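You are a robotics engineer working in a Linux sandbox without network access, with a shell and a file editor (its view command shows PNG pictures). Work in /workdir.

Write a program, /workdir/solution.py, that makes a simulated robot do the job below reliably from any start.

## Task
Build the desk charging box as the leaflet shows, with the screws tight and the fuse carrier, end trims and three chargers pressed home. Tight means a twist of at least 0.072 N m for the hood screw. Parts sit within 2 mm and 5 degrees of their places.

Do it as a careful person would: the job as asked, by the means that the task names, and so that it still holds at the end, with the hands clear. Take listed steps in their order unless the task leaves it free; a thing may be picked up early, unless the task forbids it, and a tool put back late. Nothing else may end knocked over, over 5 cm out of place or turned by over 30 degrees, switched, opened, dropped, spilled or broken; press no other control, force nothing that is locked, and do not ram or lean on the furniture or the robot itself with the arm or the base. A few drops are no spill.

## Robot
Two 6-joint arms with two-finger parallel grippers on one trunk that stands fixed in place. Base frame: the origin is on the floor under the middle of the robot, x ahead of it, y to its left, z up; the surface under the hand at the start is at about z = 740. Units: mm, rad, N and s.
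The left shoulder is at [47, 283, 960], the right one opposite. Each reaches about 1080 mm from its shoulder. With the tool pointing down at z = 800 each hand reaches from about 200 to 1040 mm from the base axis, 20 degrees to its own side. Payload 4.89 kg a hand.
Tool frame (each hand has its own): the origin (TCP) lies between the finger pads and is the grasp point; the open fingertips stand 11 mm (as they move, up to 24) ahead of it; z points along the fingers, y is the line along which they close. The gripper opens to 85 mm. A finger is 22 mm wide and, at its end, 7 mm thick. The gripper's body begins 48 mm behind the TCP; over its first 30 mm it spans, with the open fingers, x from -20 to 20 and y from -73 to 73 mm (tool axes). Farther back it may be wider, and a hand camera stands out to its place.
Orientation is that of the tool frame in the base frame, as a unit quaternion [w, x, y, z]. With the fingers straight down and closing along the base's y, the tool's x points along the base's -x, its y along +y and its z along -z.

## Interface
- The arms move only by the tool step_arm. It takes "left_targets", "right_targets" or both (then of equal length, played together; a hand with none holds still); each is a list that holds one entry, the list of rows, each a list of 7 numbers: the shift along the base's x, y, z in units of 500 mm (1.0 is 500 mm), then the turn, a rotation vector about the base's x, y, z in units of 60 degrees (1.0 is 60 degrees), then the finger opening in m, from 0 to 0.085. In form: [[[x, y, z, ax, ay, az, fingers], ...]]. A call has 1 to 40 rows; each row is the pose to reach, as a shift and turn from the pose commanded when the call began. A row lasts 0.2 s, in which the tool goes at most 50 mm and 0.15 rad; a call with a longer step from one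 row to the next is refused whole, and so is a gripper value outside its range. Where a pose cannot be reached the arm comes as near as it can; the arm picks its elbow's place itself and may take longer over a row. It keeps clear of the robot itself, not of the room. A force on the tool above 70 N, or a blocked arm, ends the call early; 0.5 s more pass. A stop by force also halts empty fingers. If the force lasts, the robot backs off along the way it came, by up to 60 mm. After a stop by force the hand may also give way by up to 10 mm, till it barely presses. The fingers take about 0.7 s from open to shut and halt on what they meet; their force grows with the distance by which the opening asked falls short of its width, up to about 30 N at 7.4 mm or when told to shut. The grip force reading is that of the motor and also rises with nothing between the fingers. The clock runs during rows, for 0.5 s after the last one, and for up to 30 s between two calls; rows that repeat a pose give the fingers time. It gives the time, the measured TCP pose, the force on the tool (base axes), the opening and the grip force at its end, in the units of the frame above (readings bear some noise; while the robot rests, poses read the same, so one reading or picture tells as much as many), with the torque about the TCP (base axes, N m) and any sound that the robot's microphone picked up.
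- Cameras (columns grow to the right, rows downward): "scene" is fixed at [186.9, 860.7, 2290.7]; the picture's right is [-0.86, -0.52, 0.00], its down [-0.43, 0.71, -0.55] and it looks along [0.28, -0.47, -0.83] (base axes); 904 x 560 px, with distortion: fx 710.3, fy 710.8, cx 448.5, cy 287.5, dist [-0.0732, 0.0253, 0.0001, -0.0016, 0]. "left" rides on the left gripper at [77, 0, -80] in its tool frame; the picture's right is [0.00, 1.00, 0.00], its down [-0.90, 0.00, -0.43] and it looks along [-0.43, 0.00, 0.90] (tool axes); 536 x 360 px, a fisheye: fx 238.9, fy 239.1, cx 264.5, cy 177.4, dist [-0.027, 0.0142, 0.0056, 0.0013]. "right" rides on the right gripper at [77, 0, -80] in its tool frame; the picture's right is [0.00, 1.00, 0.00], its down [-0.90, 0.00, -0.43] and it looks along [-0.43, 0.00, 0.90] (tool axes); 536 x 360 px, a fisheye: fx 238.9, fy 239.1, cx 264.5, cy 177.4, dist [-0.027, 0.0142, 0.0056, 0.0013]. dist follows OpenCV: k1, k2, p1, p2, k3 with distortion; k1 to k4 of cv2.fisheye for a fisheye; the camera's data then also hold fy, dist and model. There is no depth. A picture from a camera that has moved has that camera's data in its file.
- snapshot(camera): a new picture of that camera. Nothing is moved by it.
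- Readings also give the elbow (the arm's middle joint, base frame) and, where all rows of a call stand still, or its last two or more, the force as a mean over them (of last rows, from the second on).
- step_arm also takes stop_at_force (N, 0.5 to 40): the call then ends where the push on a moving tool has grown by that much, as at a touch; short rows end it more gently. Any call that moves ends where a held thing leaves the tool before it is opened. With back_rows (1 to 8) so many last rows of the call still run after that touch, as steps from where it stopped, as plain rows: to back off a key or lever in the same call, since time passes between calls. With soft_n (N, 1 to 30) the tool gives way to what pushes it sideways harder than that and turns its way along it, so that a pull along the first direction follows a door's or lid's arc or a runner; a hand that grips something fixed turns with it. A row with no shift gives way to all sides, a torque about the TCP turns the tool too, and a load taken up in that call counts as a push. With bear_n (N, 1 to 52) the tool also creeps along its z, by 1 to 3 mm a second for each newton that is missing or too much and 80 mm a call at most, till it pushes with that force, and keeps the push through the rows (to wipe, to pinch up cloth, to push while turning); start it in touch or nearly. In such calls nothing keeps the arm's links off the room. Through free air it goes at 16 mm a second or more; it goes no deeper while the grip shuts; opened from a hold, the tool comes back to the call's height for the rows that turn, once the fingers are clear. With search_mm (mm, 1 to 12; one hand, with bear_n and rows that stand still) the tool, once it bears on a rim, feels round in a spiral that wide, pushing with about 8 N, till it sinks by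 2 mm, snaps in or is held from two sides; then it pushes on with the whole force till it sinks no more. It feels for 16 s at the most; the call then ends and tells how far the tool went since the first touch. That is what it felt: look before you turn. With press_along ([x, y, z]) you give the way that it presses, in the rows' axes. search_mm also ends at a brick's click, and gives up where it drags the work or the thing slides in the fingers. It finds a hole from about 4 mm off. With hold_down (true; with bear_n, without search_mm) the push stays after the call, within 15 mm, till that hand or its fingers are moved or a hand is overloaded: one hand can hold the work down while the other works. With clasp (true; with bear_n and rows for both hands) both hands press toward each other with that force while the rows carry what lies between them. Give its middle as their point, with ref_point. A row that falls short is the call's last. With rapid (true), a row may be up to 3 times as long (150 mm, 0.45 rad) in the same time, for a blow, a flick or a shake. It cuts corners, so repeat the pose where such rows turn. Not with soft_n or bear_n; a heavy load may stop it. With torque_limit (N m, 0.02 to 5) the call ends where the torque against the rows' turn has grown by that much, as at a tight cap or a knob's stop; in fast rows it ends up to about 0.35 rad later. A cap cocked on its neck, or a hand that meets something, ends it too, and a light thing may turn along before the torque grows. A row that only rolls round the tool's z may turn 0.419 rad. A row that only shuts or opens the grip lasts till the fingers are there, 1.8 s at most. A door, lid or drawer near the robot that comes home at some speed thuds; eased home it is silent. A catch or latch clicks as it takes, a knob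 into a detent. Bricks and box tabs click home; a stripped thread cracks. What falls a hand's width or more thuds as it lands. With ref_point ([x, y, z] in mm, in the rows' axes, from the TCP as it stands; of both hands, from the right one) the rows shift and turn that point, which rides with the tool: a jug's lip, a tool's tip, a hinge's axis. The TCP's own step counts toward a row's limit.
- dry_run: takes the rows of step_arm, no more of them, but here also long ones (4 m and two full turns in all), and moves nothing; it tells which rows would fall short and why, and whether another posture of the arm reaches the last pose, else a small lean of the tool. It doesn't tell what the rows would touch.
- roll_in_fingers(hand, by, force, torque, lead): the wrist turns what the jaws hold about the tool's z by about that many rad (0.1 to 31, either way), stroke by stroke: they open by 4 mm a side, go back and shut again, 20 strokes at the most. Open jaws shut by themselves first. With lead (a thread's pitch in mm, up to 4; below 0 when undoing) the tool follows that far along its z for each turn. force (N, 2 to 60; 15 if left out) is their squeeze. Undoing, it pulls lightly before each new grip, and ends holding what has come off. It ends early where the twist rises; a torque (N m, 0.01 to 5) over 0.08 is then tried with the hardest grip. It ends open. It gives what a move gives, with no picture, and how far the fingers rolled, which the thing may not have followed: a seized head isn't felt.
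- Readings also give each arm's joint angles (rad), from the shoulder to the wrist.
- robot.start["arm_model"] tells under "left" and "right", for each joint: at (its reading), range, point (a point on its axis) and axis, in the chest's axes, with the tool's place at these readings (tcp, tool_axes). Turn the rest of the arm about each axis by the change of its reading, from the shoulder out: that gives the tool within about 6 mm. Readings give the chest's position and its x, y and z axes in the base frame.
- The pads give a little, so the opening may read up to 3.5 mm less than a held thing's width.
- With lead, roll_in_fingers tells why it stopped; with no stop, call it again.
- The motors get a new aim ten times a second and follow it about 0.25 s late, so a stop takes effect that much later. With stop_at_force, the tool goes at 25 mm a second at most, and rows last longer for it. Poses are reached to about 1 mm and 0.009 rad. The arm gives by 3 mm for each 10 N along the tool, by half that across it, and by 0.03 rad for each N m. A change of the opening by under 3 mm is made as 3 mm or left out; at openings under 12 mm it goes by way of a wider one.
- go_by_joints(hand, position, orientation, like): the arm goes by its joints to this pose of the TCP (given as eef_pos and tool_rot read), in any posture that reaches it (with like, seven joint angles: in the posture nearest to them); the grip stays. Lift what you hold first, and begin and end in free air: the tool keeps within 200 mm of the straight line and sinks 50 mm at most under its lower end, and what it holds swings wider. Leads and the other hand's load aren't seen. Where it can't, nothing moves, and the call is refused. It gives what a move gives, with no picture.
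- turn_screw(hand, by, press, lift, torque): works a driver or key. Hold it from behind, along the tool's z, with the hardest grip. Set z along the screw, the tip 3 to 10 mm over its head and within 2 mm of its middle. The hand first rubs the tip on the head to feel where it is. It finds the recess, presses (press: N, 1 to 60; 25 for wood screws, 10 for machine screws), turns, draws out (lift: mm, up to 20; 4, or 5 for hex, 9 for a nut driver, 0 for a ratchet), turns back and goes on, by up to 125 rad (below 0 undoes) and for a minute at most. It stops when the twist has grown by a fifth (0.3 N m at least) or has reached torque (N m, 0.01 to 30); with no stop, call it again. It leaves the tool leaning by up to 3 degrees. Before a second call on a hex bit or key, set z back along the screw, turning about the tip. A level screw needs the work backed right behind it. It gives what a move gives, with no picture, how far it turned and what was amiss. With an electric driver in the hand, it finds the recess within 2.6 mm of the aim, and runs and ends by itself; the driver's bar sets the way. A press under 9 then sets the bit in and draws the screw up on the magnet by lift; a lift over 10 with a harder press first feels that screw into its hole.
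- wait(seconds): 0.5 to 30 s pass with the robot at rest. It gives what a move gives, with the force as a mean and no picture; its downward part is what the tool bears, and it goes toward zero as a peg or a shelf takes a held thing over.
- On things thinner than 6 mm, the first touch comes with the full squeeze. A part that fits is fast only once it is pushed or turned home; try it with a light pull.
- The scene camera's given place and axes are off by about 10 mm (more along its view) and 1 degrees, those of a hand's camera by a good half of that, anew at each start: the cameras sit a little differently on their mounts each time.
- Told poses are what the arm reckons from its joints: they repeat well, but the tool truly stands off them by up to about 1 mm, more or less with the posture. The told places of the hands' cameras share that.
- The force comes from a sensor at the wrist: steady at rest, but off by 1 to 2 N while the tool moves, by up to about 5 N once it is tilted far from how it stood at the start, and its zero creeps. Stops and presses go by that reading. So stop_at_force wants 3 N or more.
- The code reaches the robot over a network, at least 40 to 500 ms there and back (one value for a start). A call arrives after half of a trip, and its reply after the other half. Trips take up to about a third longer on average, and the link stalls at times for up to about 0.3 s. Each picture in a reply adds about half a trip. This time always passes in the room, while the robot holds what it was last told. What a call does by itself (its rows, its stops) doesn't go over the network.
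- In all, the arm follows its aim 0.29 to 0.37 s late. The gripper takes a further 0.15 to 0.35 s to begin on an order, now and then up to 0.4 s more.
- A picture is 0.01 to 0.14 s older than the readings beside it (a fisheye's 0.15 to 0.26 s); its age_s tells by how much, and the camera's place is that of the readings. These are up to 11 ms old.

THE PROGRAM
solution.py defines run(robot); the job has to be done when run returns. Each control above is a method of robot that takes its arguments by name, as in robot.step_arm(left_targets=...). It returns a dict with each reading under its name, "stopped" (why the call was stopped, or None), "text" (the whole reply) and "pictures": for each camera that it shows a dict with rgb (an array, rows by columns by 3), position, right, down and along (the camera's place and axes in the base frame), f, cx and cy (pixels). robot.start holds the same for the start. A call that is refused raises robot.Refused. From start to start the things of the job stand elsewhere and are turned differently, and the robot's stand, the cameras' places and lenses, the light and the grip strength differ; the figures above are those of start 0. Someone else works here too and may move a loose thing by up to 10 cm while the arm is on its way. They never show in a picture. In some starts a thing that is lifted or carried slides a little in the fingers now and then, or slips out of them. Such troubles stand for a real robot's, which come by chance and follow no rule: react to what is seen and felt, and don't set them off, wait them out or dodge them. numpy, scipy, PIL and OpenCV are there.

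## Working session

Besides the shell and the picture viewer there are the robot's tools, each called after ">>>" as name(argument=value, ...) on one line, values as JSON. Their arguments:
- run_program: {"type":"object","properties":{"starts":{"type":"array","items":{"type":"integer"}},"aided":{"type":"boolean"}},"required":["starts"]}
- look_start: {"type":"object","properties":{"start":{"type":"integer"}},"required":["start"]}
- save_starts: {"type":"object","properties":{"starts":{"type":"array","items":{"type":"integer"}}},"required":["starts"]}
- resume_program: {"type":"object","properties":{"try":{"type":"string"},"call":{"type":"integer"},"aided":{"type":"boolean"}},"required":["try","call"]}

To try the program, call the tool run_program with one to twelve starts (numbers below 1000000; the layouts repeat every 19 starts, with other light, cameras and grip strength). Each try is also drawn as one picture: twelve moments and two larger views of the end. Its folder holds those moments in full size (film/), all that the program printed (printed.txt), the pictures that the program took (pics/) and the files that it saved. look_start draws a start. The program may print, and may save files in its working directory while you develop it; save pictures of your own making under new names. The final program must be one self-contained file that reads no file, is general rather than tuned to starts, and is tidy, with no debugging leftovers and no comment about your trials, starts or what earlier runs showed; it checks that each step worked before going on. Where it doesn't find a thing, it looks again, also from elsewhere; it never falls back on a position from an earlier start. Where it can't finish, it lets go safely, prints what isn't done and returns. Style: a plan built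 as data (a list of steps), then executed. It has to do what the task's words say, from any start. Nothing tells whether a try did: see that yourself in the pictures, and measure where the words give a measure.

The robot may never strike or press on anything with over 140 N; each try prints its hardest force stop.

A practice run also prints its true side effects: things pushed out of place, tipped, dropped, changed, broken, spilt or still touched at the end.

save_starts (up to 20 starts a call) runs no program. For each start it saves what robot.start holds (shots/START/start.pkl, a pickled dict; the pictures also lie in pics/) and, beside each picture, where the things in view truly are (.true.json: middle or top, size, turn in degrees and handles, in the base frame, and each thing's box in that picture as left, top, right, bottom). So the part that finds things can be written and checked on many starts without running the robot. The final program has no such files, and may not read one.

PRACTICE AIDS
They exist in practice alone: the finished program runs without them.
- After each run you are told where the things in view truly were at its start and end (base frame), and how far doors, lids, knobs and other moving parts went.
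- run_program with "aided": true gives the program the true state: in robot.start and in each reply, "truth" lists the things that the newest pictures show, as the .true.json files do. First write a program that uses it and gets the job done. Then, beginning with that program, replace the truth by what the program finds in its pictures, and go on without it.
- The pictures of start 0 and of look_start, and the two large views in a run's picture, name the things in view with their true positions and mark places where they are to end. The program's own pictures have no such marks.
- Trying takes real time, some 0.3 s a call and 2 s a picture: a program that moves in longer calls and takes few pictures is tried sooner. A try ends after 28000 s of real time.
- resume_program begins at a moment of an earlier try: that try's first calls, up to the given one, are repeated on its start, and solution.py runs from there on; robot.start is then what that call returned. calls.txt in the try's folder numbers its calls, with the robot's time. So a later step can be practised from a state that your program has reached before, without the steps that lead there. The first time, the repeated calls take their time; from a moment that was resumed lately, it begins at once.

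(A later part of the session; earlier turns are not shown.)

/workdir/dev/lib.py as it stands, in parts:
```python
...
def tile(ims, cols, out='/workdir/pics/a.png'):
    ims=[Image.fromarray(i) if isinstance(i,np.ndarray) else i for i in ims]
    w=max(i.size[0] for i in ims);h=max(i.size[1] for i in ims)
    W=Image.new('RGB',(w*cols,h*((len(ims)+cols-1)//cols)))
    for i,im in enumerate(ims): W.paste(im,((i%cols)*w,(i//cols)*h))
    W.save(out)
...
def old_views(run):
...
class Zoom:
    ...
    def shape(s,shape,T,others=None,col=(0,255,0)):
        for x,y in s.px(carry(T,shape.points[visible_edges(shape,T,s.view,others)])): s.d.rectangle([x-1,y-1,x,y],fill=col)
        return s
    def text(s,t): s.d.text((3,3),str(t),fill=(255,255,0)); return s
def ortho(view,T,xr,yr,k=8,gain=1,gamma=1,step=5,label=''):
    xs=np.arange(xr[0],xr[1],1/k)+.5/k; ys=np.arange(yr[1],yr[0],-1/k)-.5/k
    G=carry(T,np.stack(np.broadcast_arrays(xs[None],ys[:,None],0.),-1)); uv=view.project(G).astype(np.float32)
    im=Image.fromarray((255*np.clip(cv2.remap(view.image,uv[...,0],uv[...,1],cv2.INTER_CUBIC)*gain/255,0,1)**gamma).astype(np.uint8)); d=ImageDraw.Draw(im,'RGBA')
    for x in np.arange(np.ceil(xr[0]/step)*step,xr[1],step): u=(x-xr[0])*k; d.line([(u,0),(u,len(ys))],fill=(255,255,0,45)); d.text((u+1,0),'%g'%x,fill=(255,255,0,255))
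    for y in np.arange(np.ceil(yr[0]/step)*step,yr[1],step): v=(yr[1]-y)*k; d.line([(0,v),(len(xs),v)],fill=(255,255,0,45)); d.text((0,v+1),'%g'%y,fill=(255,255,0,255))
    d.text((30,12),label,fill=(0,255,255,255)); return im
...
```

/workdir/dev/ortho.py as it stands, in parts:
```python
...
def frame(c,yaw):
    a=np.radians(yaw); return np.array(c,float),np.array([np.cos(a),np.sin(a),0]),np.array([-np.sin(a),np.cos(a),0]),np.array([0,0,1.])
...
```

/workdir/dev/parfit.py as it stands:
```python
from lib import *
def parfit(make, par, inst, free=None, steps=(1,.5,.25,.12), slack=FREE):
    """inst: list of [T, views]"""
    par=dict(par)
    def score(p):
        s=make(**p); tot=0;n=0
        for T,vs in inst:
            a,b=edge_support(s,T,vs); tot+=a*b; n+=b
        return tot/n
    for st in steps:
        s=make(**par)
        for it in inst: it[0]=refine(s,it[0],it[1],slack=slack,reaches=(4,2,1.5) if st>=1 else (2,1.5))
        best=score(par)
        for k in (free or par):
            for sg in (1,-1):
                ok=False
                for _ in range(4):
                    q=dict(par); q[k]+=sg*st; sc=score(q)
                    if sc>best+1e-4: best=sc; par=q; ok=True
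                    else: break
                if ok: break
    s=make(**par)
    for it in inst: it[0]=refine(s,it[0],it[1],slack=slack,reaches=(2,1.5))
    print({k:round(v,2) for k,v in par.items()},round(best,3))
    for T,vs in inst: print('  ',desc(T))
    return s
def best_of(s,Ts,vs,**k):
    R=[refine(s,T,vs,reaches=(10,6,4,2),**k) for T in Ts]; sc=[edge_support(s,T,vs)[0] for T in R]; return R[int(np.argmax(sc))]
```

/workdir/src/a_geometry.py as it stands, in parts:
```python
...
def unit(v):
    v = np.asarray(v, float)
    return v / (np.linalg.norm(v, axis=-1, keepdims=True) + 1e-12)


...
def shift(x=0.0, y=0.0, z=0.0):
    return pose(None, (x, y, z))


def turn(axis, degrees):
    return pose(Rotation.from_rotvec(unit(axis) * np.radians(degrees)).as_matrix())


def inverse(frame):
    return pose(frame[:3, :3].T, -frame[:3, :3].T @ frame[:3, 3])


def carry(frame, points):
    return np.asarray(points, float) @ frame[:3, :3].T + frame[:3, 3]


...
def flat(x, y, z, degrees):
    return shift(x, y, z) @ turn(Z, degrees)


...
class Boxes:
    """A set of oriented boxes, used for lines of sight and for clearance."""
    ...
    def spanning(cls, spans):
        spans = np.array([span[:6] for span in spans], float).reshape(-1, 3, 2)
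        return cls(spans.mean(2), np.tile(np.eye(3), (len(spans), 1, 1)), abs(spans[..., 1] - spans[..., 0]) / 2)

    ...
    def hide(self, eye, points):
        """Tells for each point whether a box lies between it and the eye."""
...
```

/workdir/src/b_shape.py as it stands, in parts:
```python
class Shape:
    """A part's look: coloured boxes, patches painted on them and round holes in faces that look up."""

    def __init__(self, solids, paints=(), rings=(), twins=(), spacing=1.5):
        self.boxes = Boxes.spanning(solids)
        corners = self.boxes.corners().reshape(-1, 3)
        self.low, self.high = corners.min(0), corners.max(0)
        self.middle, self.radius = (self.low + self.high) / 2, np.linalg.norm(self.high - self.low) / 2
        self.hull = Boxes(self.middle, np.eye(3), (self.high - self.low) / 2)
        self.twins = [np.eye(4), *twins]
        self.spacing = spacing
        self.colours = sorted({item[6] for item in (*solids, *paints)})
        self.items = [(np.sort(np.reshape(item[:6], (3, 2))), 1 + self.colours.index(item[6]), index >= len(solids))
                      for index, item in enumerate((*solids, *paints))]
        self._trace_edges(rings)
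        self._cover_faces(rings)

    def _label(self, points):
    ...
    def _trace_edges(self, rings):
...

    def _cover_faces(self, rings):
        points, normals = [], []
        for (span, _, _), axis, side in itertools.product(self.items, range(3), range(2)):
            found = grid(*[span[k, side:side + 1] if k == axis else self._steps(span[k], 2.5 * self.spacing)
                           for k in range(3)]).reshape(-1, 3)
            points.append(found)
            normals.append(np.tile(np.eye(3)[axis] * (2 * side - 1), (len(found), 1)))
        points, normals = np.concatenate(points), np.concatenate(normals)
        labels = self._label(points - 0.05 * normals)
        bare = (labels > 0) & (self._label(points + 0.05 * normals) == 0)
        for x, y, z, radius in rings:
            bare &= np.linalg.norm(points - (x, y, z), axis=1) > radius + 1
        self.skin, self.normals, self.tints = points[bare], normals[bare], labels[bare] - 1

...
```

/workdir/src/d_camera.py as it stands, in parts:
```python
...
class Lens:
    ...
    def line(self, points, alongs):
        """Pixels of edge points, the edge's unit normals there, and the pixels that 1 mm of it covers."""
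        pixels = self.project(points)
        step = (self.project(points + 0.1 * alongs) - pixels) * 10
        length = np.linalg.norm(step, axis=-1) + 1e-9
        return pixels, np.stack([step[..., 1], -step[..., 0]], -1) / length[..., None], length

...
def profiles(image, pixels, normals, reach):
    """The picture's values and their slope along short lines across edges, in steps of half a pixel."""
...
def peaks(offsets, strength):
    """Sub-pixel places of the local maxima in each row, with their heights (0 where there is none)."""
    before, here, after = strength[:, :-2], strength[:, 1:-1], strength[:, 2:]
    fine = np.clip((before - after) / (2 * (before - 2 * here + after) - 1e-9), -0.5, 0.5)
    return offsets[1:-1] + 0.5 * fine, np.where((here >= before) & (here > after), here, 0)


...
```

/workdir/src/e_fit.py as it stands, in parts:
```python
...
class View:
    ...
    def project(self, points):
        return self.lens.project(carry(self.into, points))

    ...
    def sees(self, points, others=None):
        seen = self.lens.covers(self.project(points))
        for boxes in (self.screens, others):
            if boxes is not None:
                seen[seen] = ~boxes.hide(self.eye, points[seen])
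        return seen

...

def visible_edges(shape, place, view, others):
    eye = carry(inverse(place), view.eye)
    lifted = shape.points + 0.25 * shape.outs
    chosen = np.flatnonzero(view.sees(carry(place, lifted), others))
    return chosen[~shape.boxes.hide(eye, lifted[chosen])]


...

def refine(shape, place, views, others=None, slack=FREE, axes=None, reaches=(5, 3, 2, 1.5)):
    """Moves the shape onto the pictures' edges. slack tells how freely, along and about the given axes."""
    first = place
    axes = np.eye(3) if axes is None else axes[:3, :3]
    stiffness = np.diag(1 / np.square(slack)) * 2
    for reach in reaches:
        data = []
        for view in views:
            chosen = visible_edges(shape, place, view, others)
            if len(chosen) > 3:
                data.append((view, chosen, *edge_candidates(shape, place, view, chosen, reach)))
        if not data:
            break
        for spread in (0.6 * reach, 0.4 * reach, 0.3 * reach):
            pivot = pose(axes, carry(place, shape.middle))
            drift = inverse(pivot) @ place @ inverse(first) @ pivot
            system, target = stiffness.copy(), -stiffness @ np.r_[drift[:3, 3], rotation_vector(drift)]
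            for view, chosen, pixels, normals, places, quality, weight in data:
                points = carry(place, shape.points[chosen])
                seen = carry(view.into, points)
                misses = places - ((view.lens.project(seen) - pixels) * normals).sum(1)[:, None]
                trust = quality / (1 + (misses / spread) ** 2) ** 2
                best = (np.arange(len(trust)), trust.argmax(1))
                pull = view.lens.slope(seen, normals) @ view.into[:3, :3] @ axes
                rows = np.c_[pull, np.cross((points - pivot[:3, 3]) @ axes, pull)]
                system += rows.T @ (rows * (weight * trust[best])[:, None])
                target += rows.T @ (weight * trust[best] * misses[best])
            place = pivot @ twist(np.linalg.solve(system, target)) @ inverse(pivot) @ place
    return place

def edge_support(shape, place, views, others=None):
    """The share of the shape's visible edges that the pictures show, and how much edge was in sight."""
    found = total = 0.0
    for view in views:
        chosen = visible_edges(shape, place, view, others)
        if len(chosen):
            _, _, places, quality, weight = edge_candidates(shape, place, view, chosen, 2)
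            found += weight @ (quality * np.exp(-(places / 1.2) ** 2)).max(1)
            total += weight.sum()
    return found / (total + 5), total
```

View /workdir/pics/a.png

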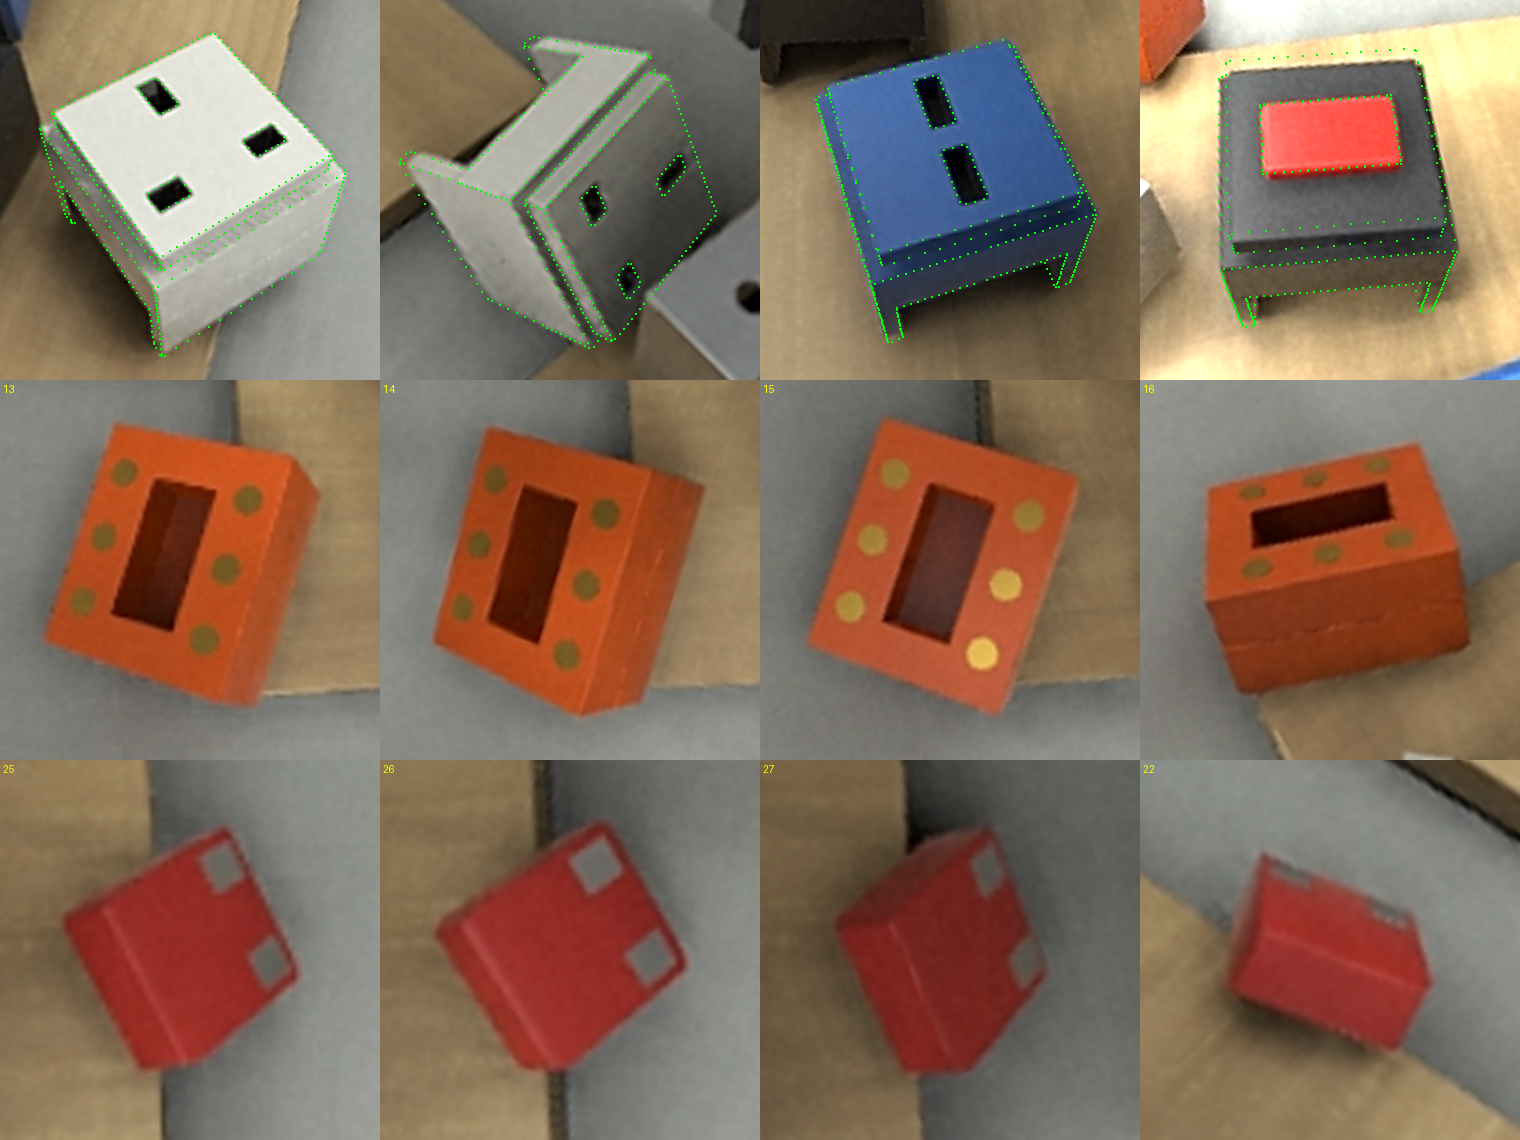

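```bash
cd /workdir/dev; python3 - <<'E'
from parfit import *
V=old_views('004_start0')
for v in V[71:93:4]:
    for t in v.truth:
        if t['name'] in('hood screw',) : print(t['centre'],t['tilt'],end=';')
    print()
ims=[]
for i in (71,73,70,62): ims.append(Zoom(V[i],(688,-325,760),62,380).text(i).im)
for i in (77,78,79): ims.append(Zoom(V[i],(651,-459,743),16,380).text(i).im)
ims.append(Zoom(V[72],(688,-290,764),16,380).im)
for i,P in ((86,(826,-295,775)),(80,(826,-295,775)),(84,(826,-363,775)),(81,(746,-302,758))): ims.append(Zoom(V[i],P,40,380,1.2).text(i).im)
for i in (89,90,91,92): ims.append(Zoom(V[i],(940,-320,850),130,380).text(i).im)
tile(ims,4)
E
```

```text
[690.0, -282.0, 760.0] 0;[689.0, -316.0, 760.0] 0;[689.0, -350.0, 760.0] 0;[651.0, -459.0, 743.0] 78;
[690.0, -282.0, 760.0] 0;[689.0, -316.0, 760.0] 0;[689.0, -350.0, 760.0] 0;[651.0, -459.0, 743.0] 78;
[689.0, -316.0, 760.0] 0;[689.0, -350.0, 760.0] 0;[651.0, -459.0, 743.0] 78;
[690.0, -282.0, 760.0] 0;[689.0, -316.0, 760.0] 0;[689.0, -350.0, 760.0] 0;[651.0, -459.0, 743.0] 78;
[690.0, -282.0, 760.0] 0;[689.0, -316.0, 760.0] 0;[689.0, -350.0, 760.0] 0;[651.0, -459.0, 743.0] 78;
[690.0, -282.0, 760.0] 0;[689.0, -316.0, 760.0] 0;[689.0, -350.0, 760.0] 0;[651.0, -459.0, 743.0] 78;
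```

View /workdir/pics/a.png

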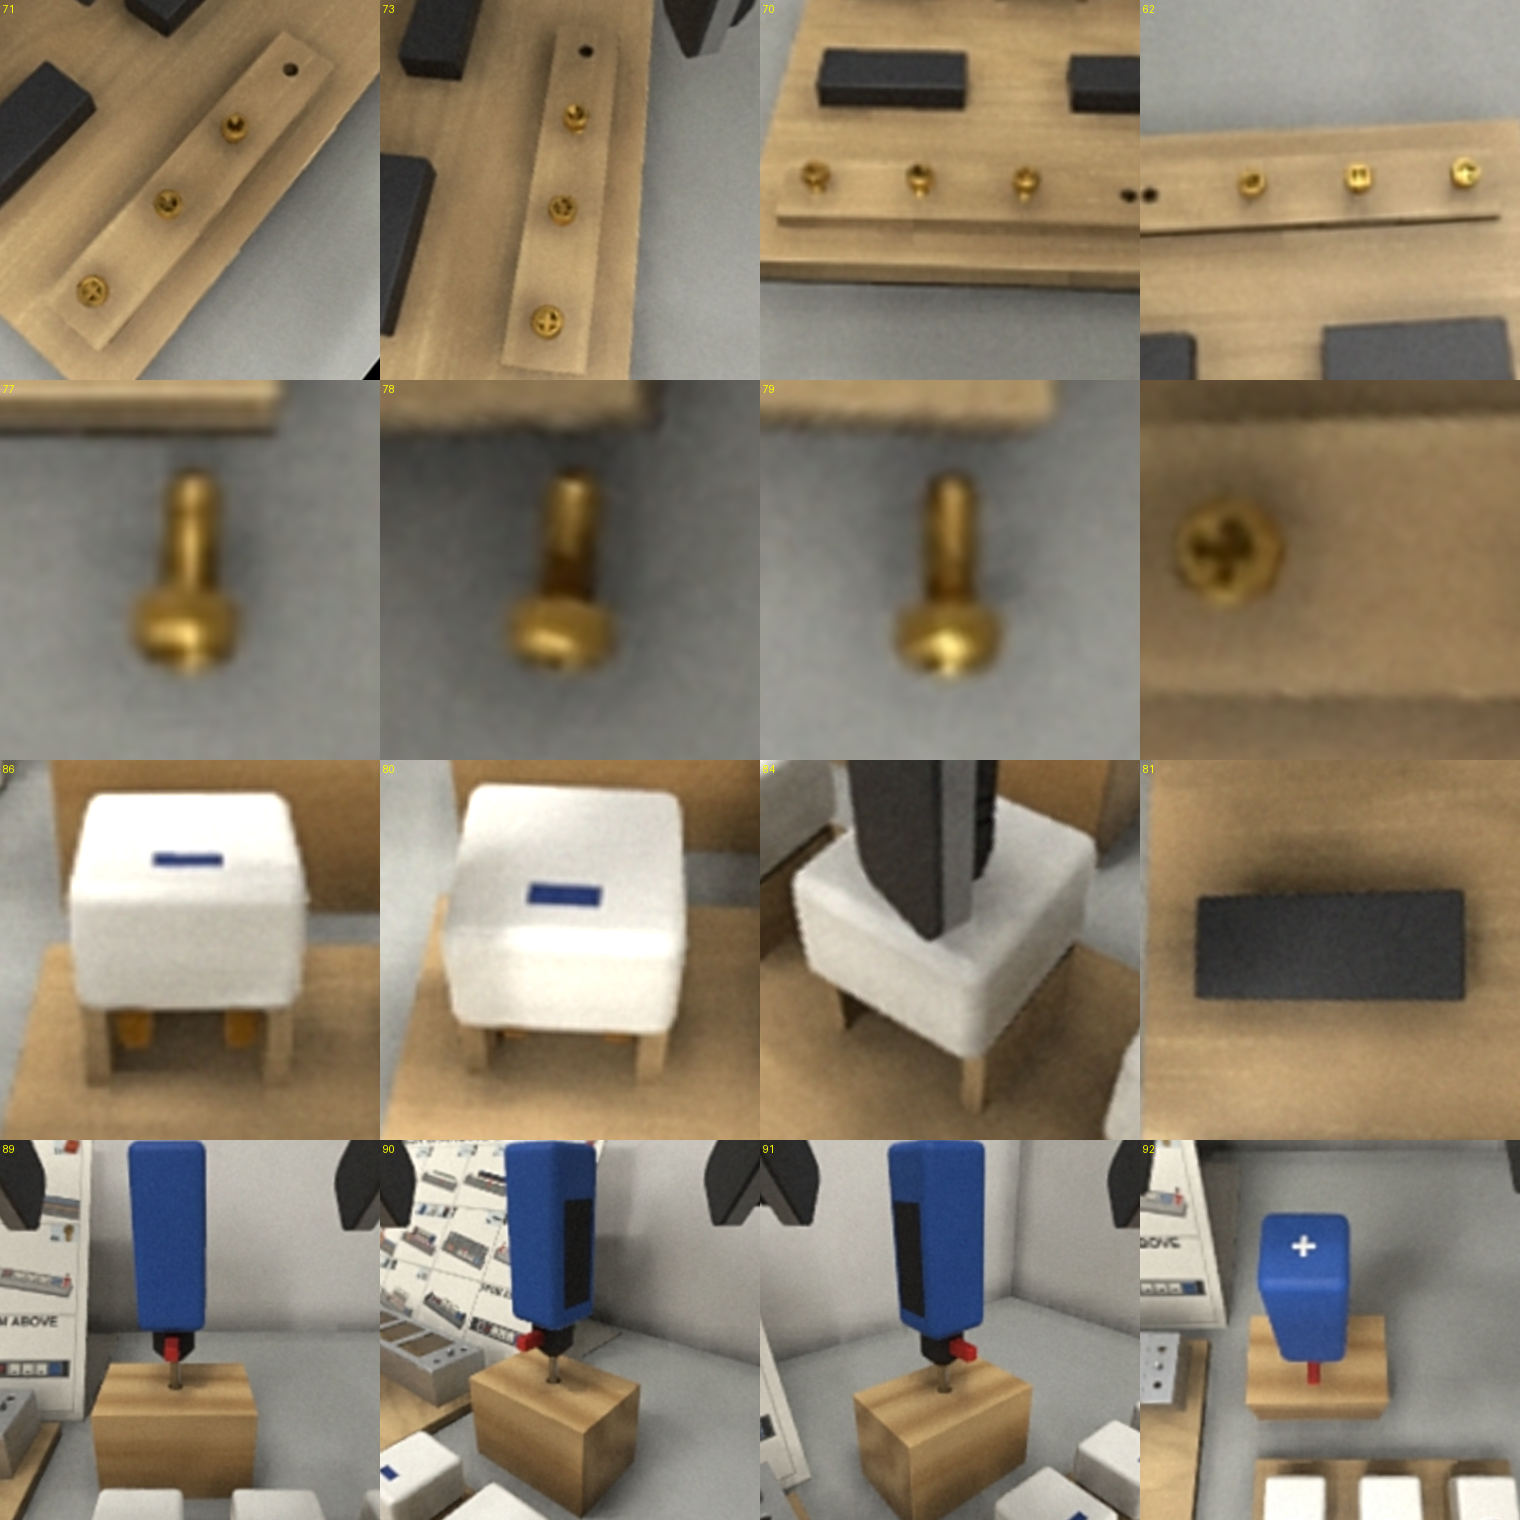

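```bash
cd /workdir/dev; cat > m2.py <<'E'
from parfit import *
V=old_views('004_start0'); g=lambda *i:[V[k] for k in i]
ims=[]
def show(s,inst,half,gain=1,k=0):
    T,vs=inst[0]; ims.append(Zoom(vs[k],carry(T,s.middle),half,380,gain).shape(s,T).im)
def block(bx,by,h,sx,sy,dx,dy,r): return Shape([(-bx,bx,-by,by,0,h,'orange')],[(-sx,sx,-sy,sy,h-.3,h,'dark')],[(a*dx,b*dy,h,r) for a in(-1,1) for b in (-1,0,1)])
par=dict(bx=19,by=22.5,h=26,sx=6.3,sy=13.5,dx=13,dy=13,r=2.5); s=block(**par); vs=g(13,14,15,16,17,18,19)
inst=[[best_of(s,[shift(685,438,761)@turn((np.cos(a),np.sin(a),0),22)@turn(Z,-110)@shift(z=-13) for a in np.arange(0,6.2,.5)],vs),vs]]
s=parfit(block,par,inst,free=[k for k in par if k!='h']); show(s,inst,38,k=3)
def carrier(bx,by,h,y0,y1,z0,z1): return Shape([(-bx,bx,-by,by,0,h,'red')],[(a*bx,a*(bx-.3),b*y0,b*y1,z0,z1,'steel') for a in (-1,1) for b in (-1,1)],spacing=1)
par=dict(bx=6,by=13,h=29,y0=6,y1=12,z0=1,z1=7); s=carrier(**par); vs=g(25,26,27,22,23,24,28,57)
inst=[[best_of(s,[shift(797,226,756)@turn(Z,a)@turn(Y,56)@turn(X,b)@shift(z=-14.5) for a in np.arange(0,360,20) for b in (-20,0,20)],vs),vs]]
s=parfit(carrier,par,inst); show(s,inst,28,k=1)
def trim(bx,by,h): return Shape([(-bx,bx,-by,by,0,h,'black')])
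inst=[[flat(746,-302,752,0),g(80,81,82,71,72,70,86)],[flat(746,-397,752,0),g(83,84,85,74,76,70,87)]]
s=parfit(trim,dict(bx=11,by=28,h=12),inst); show(s,inst,38,1.5,k=1)
def charger(bx,by,z0,h,mx,m0,m1): return Shape([(-bx,bx,-by,by,z0,h,'white')],[(-mx,mx,m0,m1,h-.3,h,'blue')])
inst=[[flat(826,-295,754,-90),g(86,88,80,81,82,87,89)],[flat(826,-363,754,-90),g(87,88,86,83,89)]]
s=parfit(charger,dict(bx=21.5,by=22,z0=22,h=48,mx=6.5,m0=-14,m1=-9),inst); show(s,inst,38,k=2)
def bar(l,w,h): return Shape([(-l,l,-w,w,0,h,'x')],spacing=3)
for x,h in ((797,10),(833,18),(869,18)):
    inst=[[flat(x,-15,762,-90),g(52,53,54,55,56,57)]]; s=parfit(bar,dict(l=126.5,w=2.5,h=h),inst)
def driver(b,z0,z1,cz,cr,px,p0,p1,bl,bw,b0,b1): return Shape([(-b,b,-b,b,z0,z1,'blue'),(-cr,cr,-cr,cr,cz,z0,'black'),(-bl,0,-bw,bw,b0,b1,'red')],[(-px,px,s*b,s*(b-.3),p0,p1,'black') for s in (-1,1)]+[(-5,5,-1,1,z1-.3,z1,'white'),(-1,1,-5,5,z1-.3,z1,'white')],spacing=2)
vs=g(89,90,91,92)
def tri(views,uvs):
    A=np.zeros((3,3));b=np.zeros(3)
    for v,r in zip(views,uvs): M=np.eye(3)-np.outer(r,r); A+=M; b+=M@v.eye
    return np.linalg.solve(A,b)
def zr(i,x,y):
    z=Zoom(V[i],(940,-320,850),130,380); return unit(z.P+(x-190)/z.k*z.r-(y-190)/z.k*z.u-V[i].eye)
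print('hole',tri(g(89,90,91),[zr(89,176,246),zr(90,174,241),zr(91,184,249)]),'bar end',tri(g(89,90,91,92),[zr(89,172,218),zr(90,142,204),zr(91,211,214),zr(92,174,240)]))
hole=tri(g(89,90,91),[zr(89,176,246),zr(90,174,241),zr(91,184,249)])
inst=[[flat(hole[0],hole[1],740,0),vs]]
s=parfit(driver,dict(b=18,z0=100,z1=210,cz=80,cr=9,px=12,p0=106,p1=176,bl=24,bw=3,b0=86,b1=94),inst,steps=(3,2,1,.5,.25),slack=LYING); show(s,inst,120,k=1); show(s,inst,120,k=3)
def blk(a,b,h): return Shape([(-a,a,-b,b,0,h,'wood')],rings=[(0,0,h,4)],spacing=2)
inst=[[flat(hole[0],hole[1],740,0),g(89,90,91,92,88,93)]]
s=parfit(blk,dict(a=30,b=45,h=hole[2]-740),inst,steps=(3,2,1,.5,.25),slack=LYING); show(s,inst,80,k=1)
def rack(a,b,h,p,r): return Shape([(-a,a,-b,b,0,h,'wood')],rings=[(0,-1.5*p,h,r)],spacing=2)
inst=[[flat(689,-333,752,-1),g(60,61,62,63,64,65,67,68,69,70,71,72,73,74,75,76)]]
s=parfit(rack,dict(a=11,b=62,h=7,p=34,r=2.3),inst,steps=(1,.5,.25),slack=LYING); show(s,inst,70,k=9)
tile(ims,4)
E
time python3 m2.py
```

```text
{'bx': 18.87, 'by': 22.5, 'h': 26, 'sx': 6.55, 'sy': 13.51, 'dx': 13, 'dy': 13, 'r': 2.63} 0.846
   p [686.  433.3 749. ] yaw -110.4 tilt 21.6
{'bx': 5, 'by': 12.5, 'h': 29, 'y0': 5.12, 'y1': 13, 'z0': -0.5, 'z1': 9.37} 0.728
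   p [805.1 217.6 748.8] yaw 95.3 tilt 54.7
{'bx': 10.75, 'by': 27.88, 'h': 11.88} 0.837
   p [ 746.3 -302.   751.7] yaw -0.4 tilt 0.6
   p [ 745.9 -397.   751.4] yaw -0.4 tilt 1.2
{'bx': 21.0, 'by': 19.5, 'z0': 19.5, 'h': 48, 'mx': 6.38, 'm0': -14.38, 'm1': -9} 0.735
   p [ 825.8 -294.5  754. ] yaw -90.6 tilt 1.1
   p [ 825.3 -362.4  753.8] yaw -90.3 tilt 1.1
{'l': 126.75, 'w': 2.5, 'h': 8.77} 0.783
   p [797.4 -15.1 763.6] yaw -89.9 tilt 0.9
{'l': 126.38, 'w': 2.25, 'h': 17.88} 0.81
   p [833.7 -14.7 762.5] yaw -89.9 tilt 1.4
{'l': 126.25, 'w': 2.5, 'h': 18.12} 0.806
   p [870.3 -14.6 762.5] yaw -90.0 tilt 3.9
hole [ 934.03 -310.04  809.25] bar end [ 905.25 -308.87  848.15]
{'b': 18, 'z0': 112.0, 'z1': 211.25, 'cz': 84.75, 'cr': 10.75, 'px': 12, 'p0': 106, 'p1': 174, 'bl': 27.5, 'bw': 3, 'b0': 93.25, 'b1': 97} 0.297
   p [ 933.8 -308.9  740. ] yaw 6.7 tilt 0.0
{'a': 30, 'b': 45.5, 'h': np.float64(70.0)} 0.315
   p [ 935.4 -309.8  740. ] yaw -3.0 tilt 0.0
{'a': 12, 'b': 63, 'h': 6.5, 'p': 34, 'r': 2.55} 0.76
   p [ 688.9 -332.7  752. ] yaw -0.4 tilt 0.0
real	0m12.936s
user	0m12.845s
sys	0m0.286s
```

View /workdir/pics/a.png

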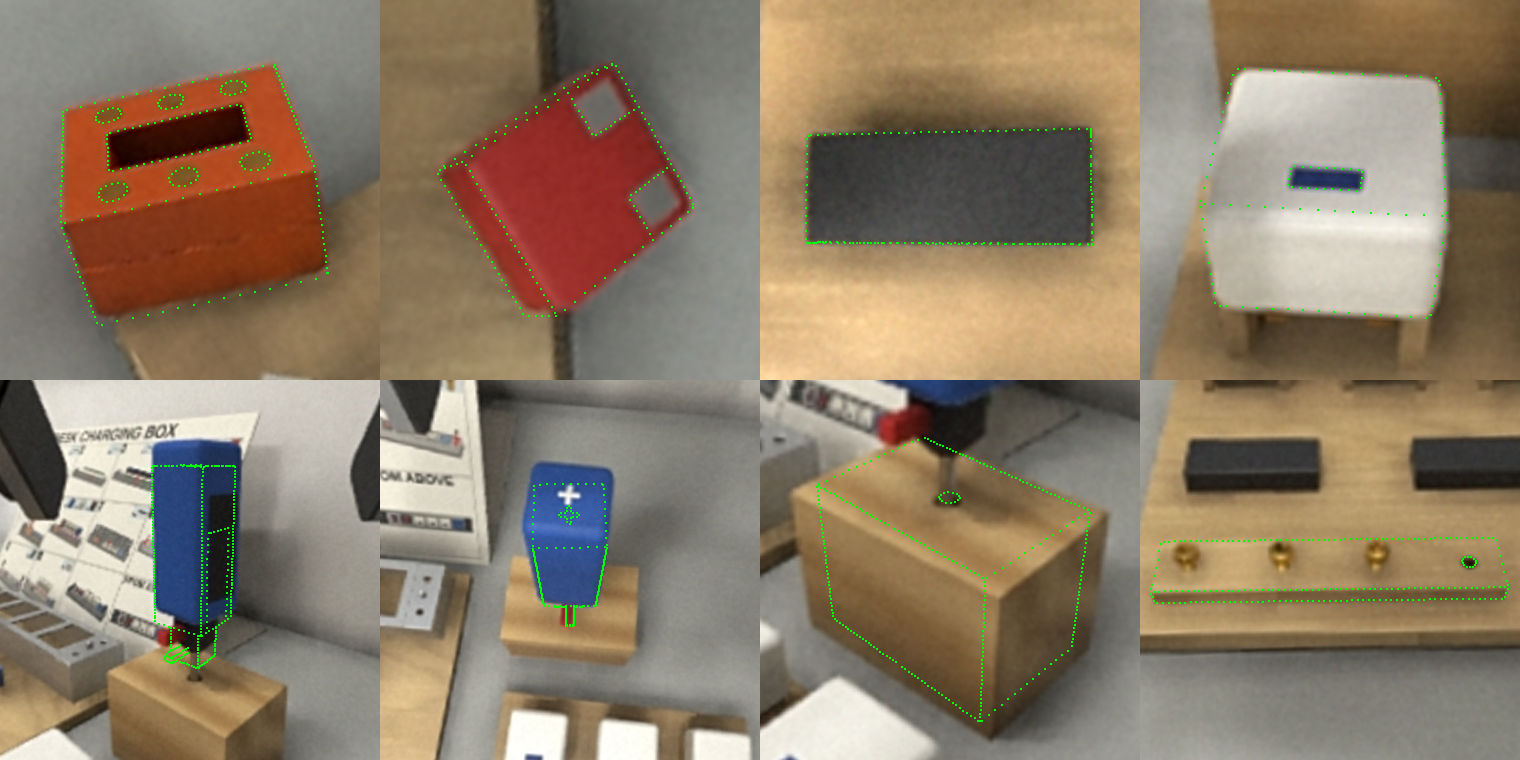

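```bash
cd /workdir; python3 - <<'E'
s=open('src/b_shape.py').read()
s=s.replace('''    """A part's look: coloured boxes, patches painted on them and round holes in faces that look up."""
''','''    """A part's look: coloured boxes, patches painted on them and round holes in faces that look up.

    A box is (x0, x1, y0, y1, z0, z1, colour), followed by the radius of its edges if these are rounded.
    """
''')
s=s.replace('''        self._trace_edges(rings)
''','''        self._trace_edges(rings)
        self._round_edges([solid for solid in solids if len(solid) > 7])
''')
s=s.replace('''    def _cover_faces(''','''    def _round_edges(self, solids):
        self.radii = np.zeros(len(self.points))
        for solid in solids:
            box, radius = Boxes.spanning([solid]), solid[7]
            depth = box.halves[0] - abs(self.points - box.centres[0])
            on_edge = ((abs(depth) < 0.01).sum(1) == 2) & (depth > -0.01).all(1)
            self.radii[on_edge] = radius
            self.marks[on_edge & (depth.max(1) < radius)] = 0

    def _cover_faces(''')
open('src/b_shape.py','w').write(s)
s=open('src/e_fit.py').read()
a=s.index('def visible_edges'); b=s.index('FREE = ')
s=s[:a]+'''class Edges:
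    """The edge points of a placed shape that one view shows, in the shape's frame."""

    def __init__(self, shape, place, view, others=None, stride=1):
        eye = carry(inverse(place), view.eye)
        points, alongs, outs, radii, marks = (
            values[::stride] for values in (shape.points, shape.alongs, shape.outs, shape.radii, shape.marks))
        lifted = points + 0.25 * outs
        seen = marks > 0
        if radii.any():
            core = points - outs * (radii * np.sqrt(2))[:, None]
            sideways = unit(np.cross(alongs, core - eye))
            facing = (sideways * outs).sum(1)
            points = core + sideways * (np.sign(facing) * radii)[:, None]
            seen &= (radii == 0) | (abs(facing) > 0.7)
        seen[seen] = view.sees(carry(place, lifted[seen]), others)
        seen[seen] = ~shape.boxes.hide(eye, lifted[seen])
        self.view, self.points = view, points[seen]
        relative = view.into @ place
        self.pixels, self.normals, length = view.lens.line(carry(relative, self.points), alongs[seen] @ relative[:3, :3].T)
        self.weight = np.minimum(1, length * shape.spacing * stride / 2) * marks[seen]

    def match(self, reach):
        """Finds the picture's edges nearby: their offsets in pixels and how clear they are."""
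        offsets, values, slope = profiles(self.view.image, self.pixels, self.normals, reach)
        self.places, heights = peaks(offsets, np.linalg.norm(slope, axis=2))
        contrast = heights / (1.2 + 0.012 * values[:, 1:-1].mean(2))
        self.quality = contrast ** 2 / (contrast ** 2 + 4)
        return self


def matched_edges(shape, place, views, others, reach, stride=1):
    every = [Edges(shape, place, view, others, stride) for view in views]
    return [edges.match(reach) for edges in every if len(edges.points) > 2]


'''+s[b:]
a=s.index('        data = []\n'); b=s.index('        if not data:')
s=s[:a]+'        data = matched_edges(shape, place, views, others, reach, stride)\n'+s[b:]
s=s.replace("reaches=(5, 3, 2, 1.5)):","reaches=(5, 3, 2, 1.5), stride=1):")
s=s.replace('''            for view, chosen, pixels, normals, places, quality, weight in data:
                points = carry(place, shape.points[chosen])
''','''            for edges in data:
                view, normals, weight = edges.view, edges.normals, edges.weight
                points = carry(place, edges.points)
''').replace("misses = places - ((view.lens.project(seen) - pixels)","misses = edges.places - ((view.lens.project(seen) - edges.pixels)").replace("trust = quality /","trust = edges.quality /")
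a=s.index('    for view in views:\n        chosen = visible_edges'); b=s.index('    return found / (total + 5)')
s=s[:a]+'''    for edges in matched_edges(shape, place, views, others, 2):
        found += edges.weight @ (edges.quality * np.exp(-(edges.places / 1.2) ** 2)).max(1)
        total += edges.weight.sum()
'''+s[b:]
open('src/e_fit.py','w').write(s)
s=open('dev/lib.py').read()
s=s.replace("shape.points[visible_edges(shape,T,s.view,others)]","Edges(shape,T,s.view,others).points")
open('dev/lib.py','w').write(s)
E
cd dev; python3 - <<'E'
s=open('m2.py').read()
a=s.index("def block("); b=s.index("def charger(")
s=s[:a]+'''def carrier(r,y0,y1,z0,z1): return Shape([(-6,6,-13,13,0,29,'red',r)],[(a*6,a*5.7,b*y0,b*y1,z0,z1,'steel') for a in (-1,1) for b in (-1,1)],spacing=1)
par=dict(r=1.5,y0=5.2,y1=11.5,z0=2,z1=9); s=carrier(**par); vs=g(25,26,27,22,23,24,28,57)
inst=[[best_of(s,[shift(797,226,756)@turn(Z,a)@turn(Y,56)@turn(X,b)@shift(z=-14.5) for a in np.arange(0,360,20) for b in (-20,0,20)],vs),vs]]
s=parfit(carrier,par,inst,steps=(.5,.25)); show(s,inst,28,k=1)
'''+s[b:]
s=s.replace("def charger(bx,by,z0,h,mx,m0,m1): return Shape([(-bx,bx,-by,by,z0,h,'white')]","def charger(bx,by,z0,h,mx,m0,m1,r): return Shape([(-bx,bx,-by,by,z0,h,'white',r)]").replace("m1=-9)","m1=-9,r=4)").replace("z0=22,h=48","z0=20,h=48")
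s=s.replace("for x,h in ((797,10),(833,18),(869,18)):","for x,h in ():")
s=s.replace("(-b,b,-b,b,z0,z1,'blue')","(-a,a,-b,b,z0,z1,'blue',r)").replace("def driver(b,","def driver(a,r,b,").replace("dict(b=18,z0=100,z1=210,cz=80,cr=9,px=12,p0=106,p1=176,bl=24,bw=3,b0=86,b1=94),inst,steps=(3,2,1,.5,.25)","dict(a=20,r=5,b=19,z0=118,z1=228,cz=92,cr=10,px=13,p0=124,p1=194,bl=29,bw=3.5,b0=104,b1=112),inst,steps=(2,2,1,1,.5,.25)").replace("'black'),(-bl","'black',cr-.5),(-bl")
s=s.replace("inst=[[flat(hole[0],hole[1],740,0),vs]]","inst=[[flat(hole[0],hole[1],740,-3),vs]]").replace("dict(a=30,b=45,h=hole[2]-740)","dict(a=34,b=50,h=70)").replace("740,0),g(89,90,91,92,88,93)","740,-3),g(89,90,91,92,88,93)")
s=s[:s.index('def rack')]+'''
F=flat(672,4,740,-94)
tile(ims,5,'/workdir/pics/b.png')
'''
open('m3.py','w').write(s)
E
python3 m3.py; python3 - <<'E'
from lib import *
V=old_views('004_start0')
F=flat(672.3,4.2,740,-94)
for i in range(34,52): print(i,carry(inverse(F),V[i].eye).round(0),end=' ')
ims=[ortho(V[i],F@shift(z=z),(x0,x0+130),(-37,37),k=6,gain=3,label=f'{i} z{z}') for i,z,x0 in ((35,10,-200),(37,10,-115),(39,10,-15),(41,10,70))]
ims+=[ortho(V[i],F@shift(y=-23)@turn(X,90),(x0,x0+130),(-10,64),k=6,gain=3,label=f'{i} y-23') for i,x0 in ((47,-200),(43,70))]
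tile(ims,2)
E
```

```text
{'r': 2.75, 'y0': 4.95, 'y1': 11.0, 'z0': 1.5, 'z1': 9} 0.773
   p [804.8 218.7 749.3] yaw 94.4 tilt 54.5
{'bx': 21.5, 'by': 22, 'z0': 19.87, 'h': 48, 'mx': 6.38, 'm0': -14, 'm1': -8.75, 'r': 4} 0.935
   p [ 826.  -294.4  754.1] yaw -90.2 tilt 0.5
   p [ 825.5 -362.5  754. ] yaw -90.4 tilt 0.4
hole [ 934.03 -310.04  809.25] bar end [ 905.25 -308.87  848.15]
{'a': 21.75, 'r': 6, 'b': 19, 'z0': 118, 'z1': 226, 'cz': 94, 'cr': 12, 'px': 11, 'p0': 128, 'p1': 196, 'bl': 31.25, 'bw': 3.75, 'b0': 104.75, 'b1': 113} 0.547
   p [ 935.  -310.7  740. ] yaw -3.1 tilt 0.0
{'a': 34, 'b': 50.75, 'h': 70} 0.581
   p [ 932.1 -308.3  740. ] yaw 0.0 tilt 0.0
34 [-183.  -17.  141.] 35 [-133.  -17.  142.] 36 [-84. -17. 143.] 37 [-34. -17. 142.] 38 [ 18. -17. 142.] 39 [ 66. -17. 142.] 40 [117. -17. 143.] 41 [168. -17. 142.] 42 [207. -17. 141.] 43 [ 185. -130.  118.] 44 [  95. -130.  118.] 45 [  15. -129.  118.] 46 [ -65. -130.  118.] 47 [-156. -129.  118.] 48 [-243.   -6.  172.] 49 [-133.   -7.  171.] 50 [-13.  -7. 172.] 51 [ 97.  -6. 171.] 
```

View /workdir/pics/a.png

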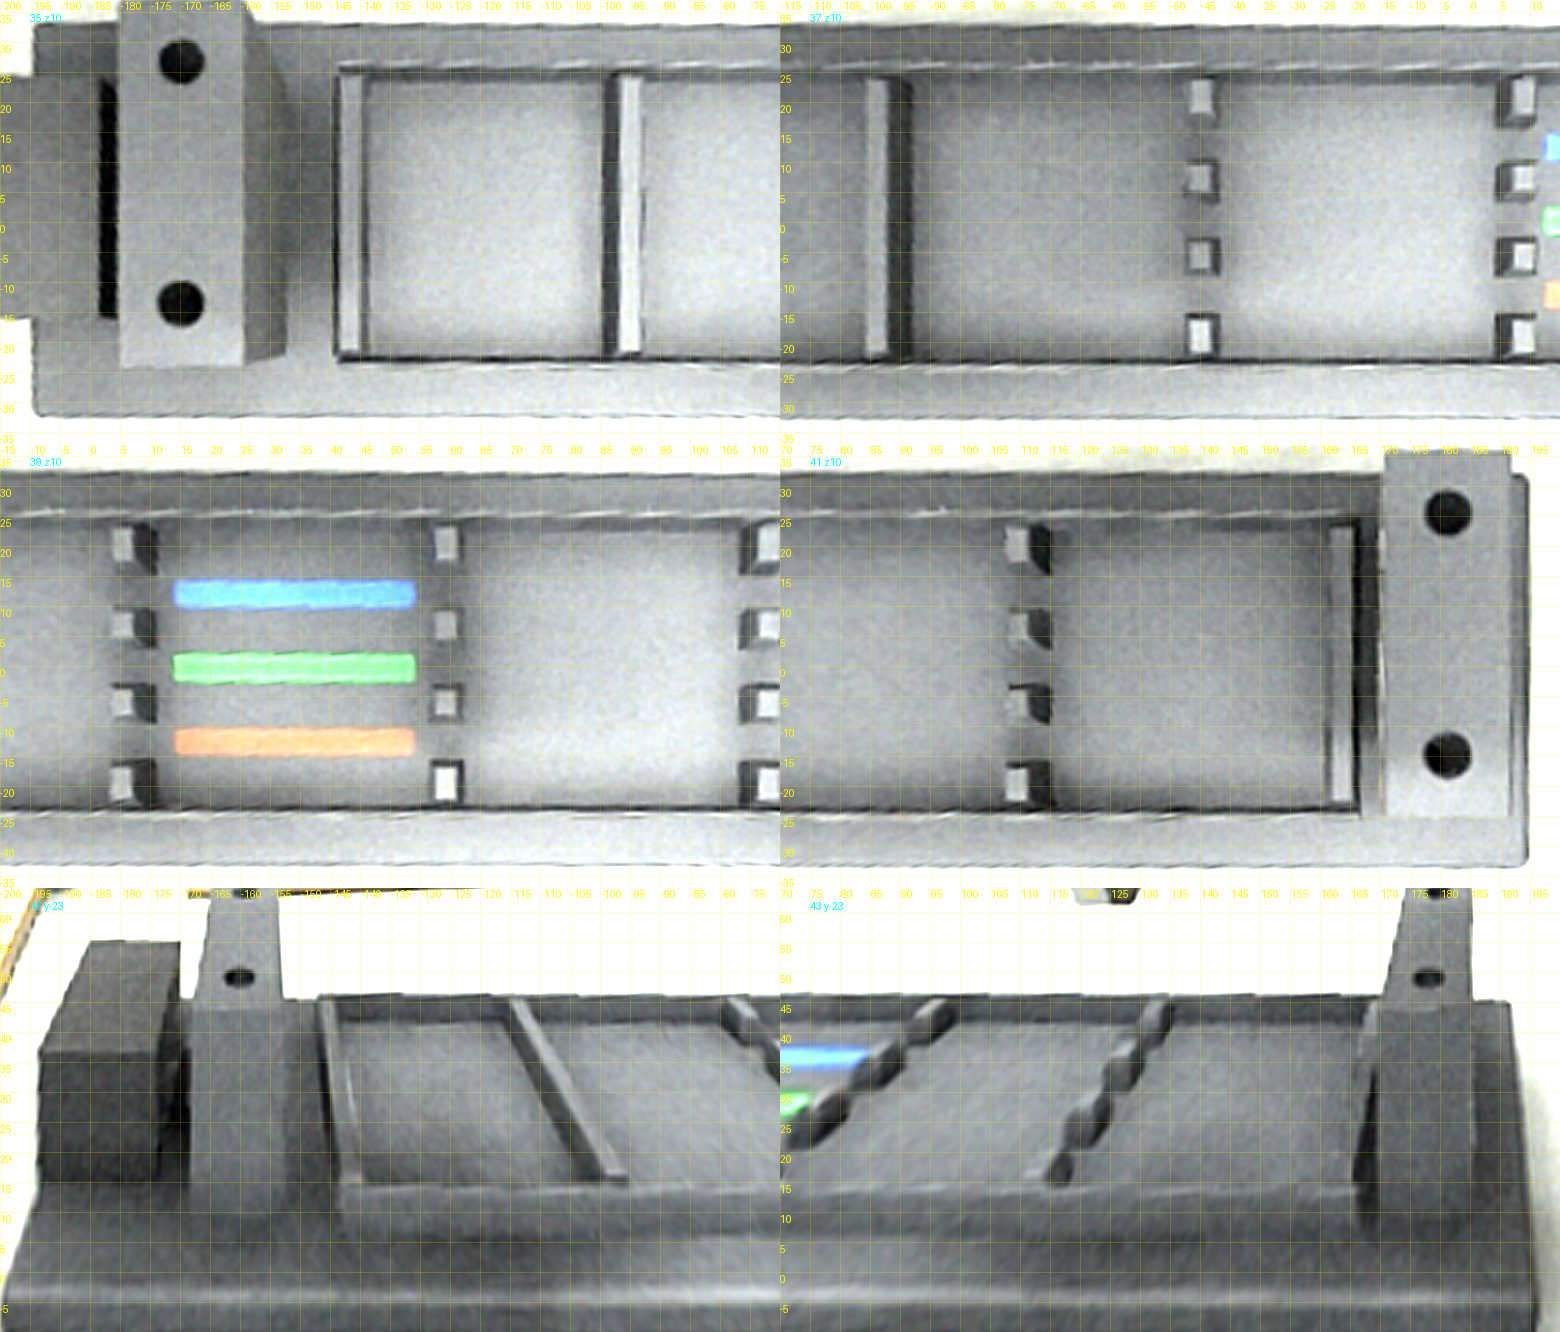

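```bash
cd /workdir/dev; cat > m4.py <<'E'
from parfit import *
V=old_views('004_start0'); g=lambda *i:[V[k] for k in i]
def foot(bl,bw,bz,br,rz,r0,r1,x0,x1,c0,p,rw,cz,t0,t1,t2,s0,s1,sy,sw,pa,pb,pw,py,ph,hy,hr,i0,i1,iy,iz,f0):
    S=[(-bl,bl,-bw,bw,0,bz,'black',br),(x0,x1,r0,r1,bz,rz,'black'),(x0,x1,-r1,-r0,bz,rz,'black'),(i0,i1,-iy,iy,bz,iz,'black')]
    for x in (f0,c0,c0+5*p): S.append((x-rw,x+rw,-r0,r0,bz,cz,'black'))
    for k in range(1,5):
        x=c0+k*p
        for a,b in ((t0,t1),(t2,r0)): S+=[(x-rw,x+rw,a,b,bz,cz,'black'),(x-rw,x+rw,-b,-a,bz,cz,'black')]
    for x in (pa,pb): S.append((x-pw,x+pw,-py,py,bz,ph,'black'))
    return Shape(S,[(s0,s1,y-sw,y+sw,bz-.3,bz,c) for y,c in ((-sy,'brown'),(0,'green'),(sy,'blue'))],[(x,s*hy,ph,hr) for x in (pa,pb) for s in (-1,1)],spacing=2.5)
par=dict(bl=196,bw=34,bz=8,br=2,rz=15,r0=23,r1=25,x0=-143,x1=165,c0=-96,p=52,rw=2,cz=15,t0=4,t1=8.5,t2=16.5,s0=14,s1=54,sy=12.5,sw=2.4,pa=-161,pb=177,pw=8,py=24,ph=44,hy=15,hr=2.7,i0=-195,i1=-175,iy=18,iz=34,f0=-141)
inst=[[flat(672.3,4.2,740,-94),g(*range(34,52))]]
s=parfit(foot,par,inst,steps=(1,.5,.25),slack=LYING); T=inst[0][0]
ims=[Zoom(V[i],carry(T,P),55,520,2.5).shape(s,T).im for i,P in ((47,(-155,0,20)),(49,(-70,0,10)),(43,(150,0,20)))]
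def hood(l,w,h,wx,wy,w0,p,fx,fw,fy,hx,hy,hr,pr,ph):
    S=[(-l,l,-w,w,0,h,'grey')]+[(s*hx-pr,s*hx+pr,-pr,pr,h,ph,'grey',pr-.1) for s in (-1,1)]
    return Shape(S,[(w0+k*p-wx,w0+k*p+wx,-wy,wy,h-.3,h,'any') for k in range(5)]+[(fx-fw,fx+fw,-fy,fy,h-.3,h,'any')],[(a*hx,b*hy,h,hr) for a in (-1,1) for b in (-1,1)],spacing=2.5)
inst=[[flat(933,-15,752,-90),g(57,58,59,93,94,52,53,54,28,30)]]
s=parfit(hood,dict(l=182,w=29,h=40,wx=21,wy=21,w0=-78,p=52,fx=-129,fw=7.5,fy=14.5,hx=169,hy=15,hr=2.8,pr=2.5,ph=46),inst,steps=(1,.5,.25),slack=LYING); T=inst[0][0]
ims+=[Zoom(V[i],carry(T,P),50,520,1.3).shape(s,T).im for i,P in ((57,(-150,0,30)),(93,(150,0,30)),(28,(-150,0,30)))]
ims.append(Image.open('/workdir/pics/b.png').crop((760,0,1140,380))); ims.append(Image.open('/workdir/pics/b.png').crop((1140,0,1520,380))); ims.append(Image.open('/workdir/pics/b.png').crop((1520,0,1900,380)))
tile(ims,3)
E
time python3 m4.py
```

```text
{'bl': 196, 'bw': 34, 'bz': 8, 'br': 2, 'rz': 14.5, 'r0': 23.75, 'r1': 25, 'x0': -143, 'x1': 166, 'c0': -96, 'p': 52, 'rw': 1.75, 'cz': 14.75, 't0': 3, 't1': 9.25, 't2': 15.5, 's0': 14, 's1': 54, 'sy': 12.5, 'sw': 2.15, 'pa': -159.75, 'pb': 178, 'pw': 7.75, 'py': 22.75, 'ph': 44, 'hy': 15, 'hr': 2.7, 'i0': -195.5, 'i1': -174.5, 'iy': 17, 'iz': 32.5, 'f0': -141} 0.773
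   p [672.4   4.7 740. ] yaw -94.1 tilt 0.0
{'l': 180, 'w': 29, 'h': 39, 'wx': 21.25, 'wy': 21, 'w0': -78, 'p': 52, 'fx': -126.5, 'fw': 8.0, 'fy': 14.75, 'hx': 168.25, 'hy': 15, 'hr': 2.8, 'pr': 3.0, 'ph': 45} 0.78
   p [933.4 -13.6 752. ] yaw -90.0 tilt 0.0
real	0m38.757s
user	0m38.465s
sys	0m0.214s
```

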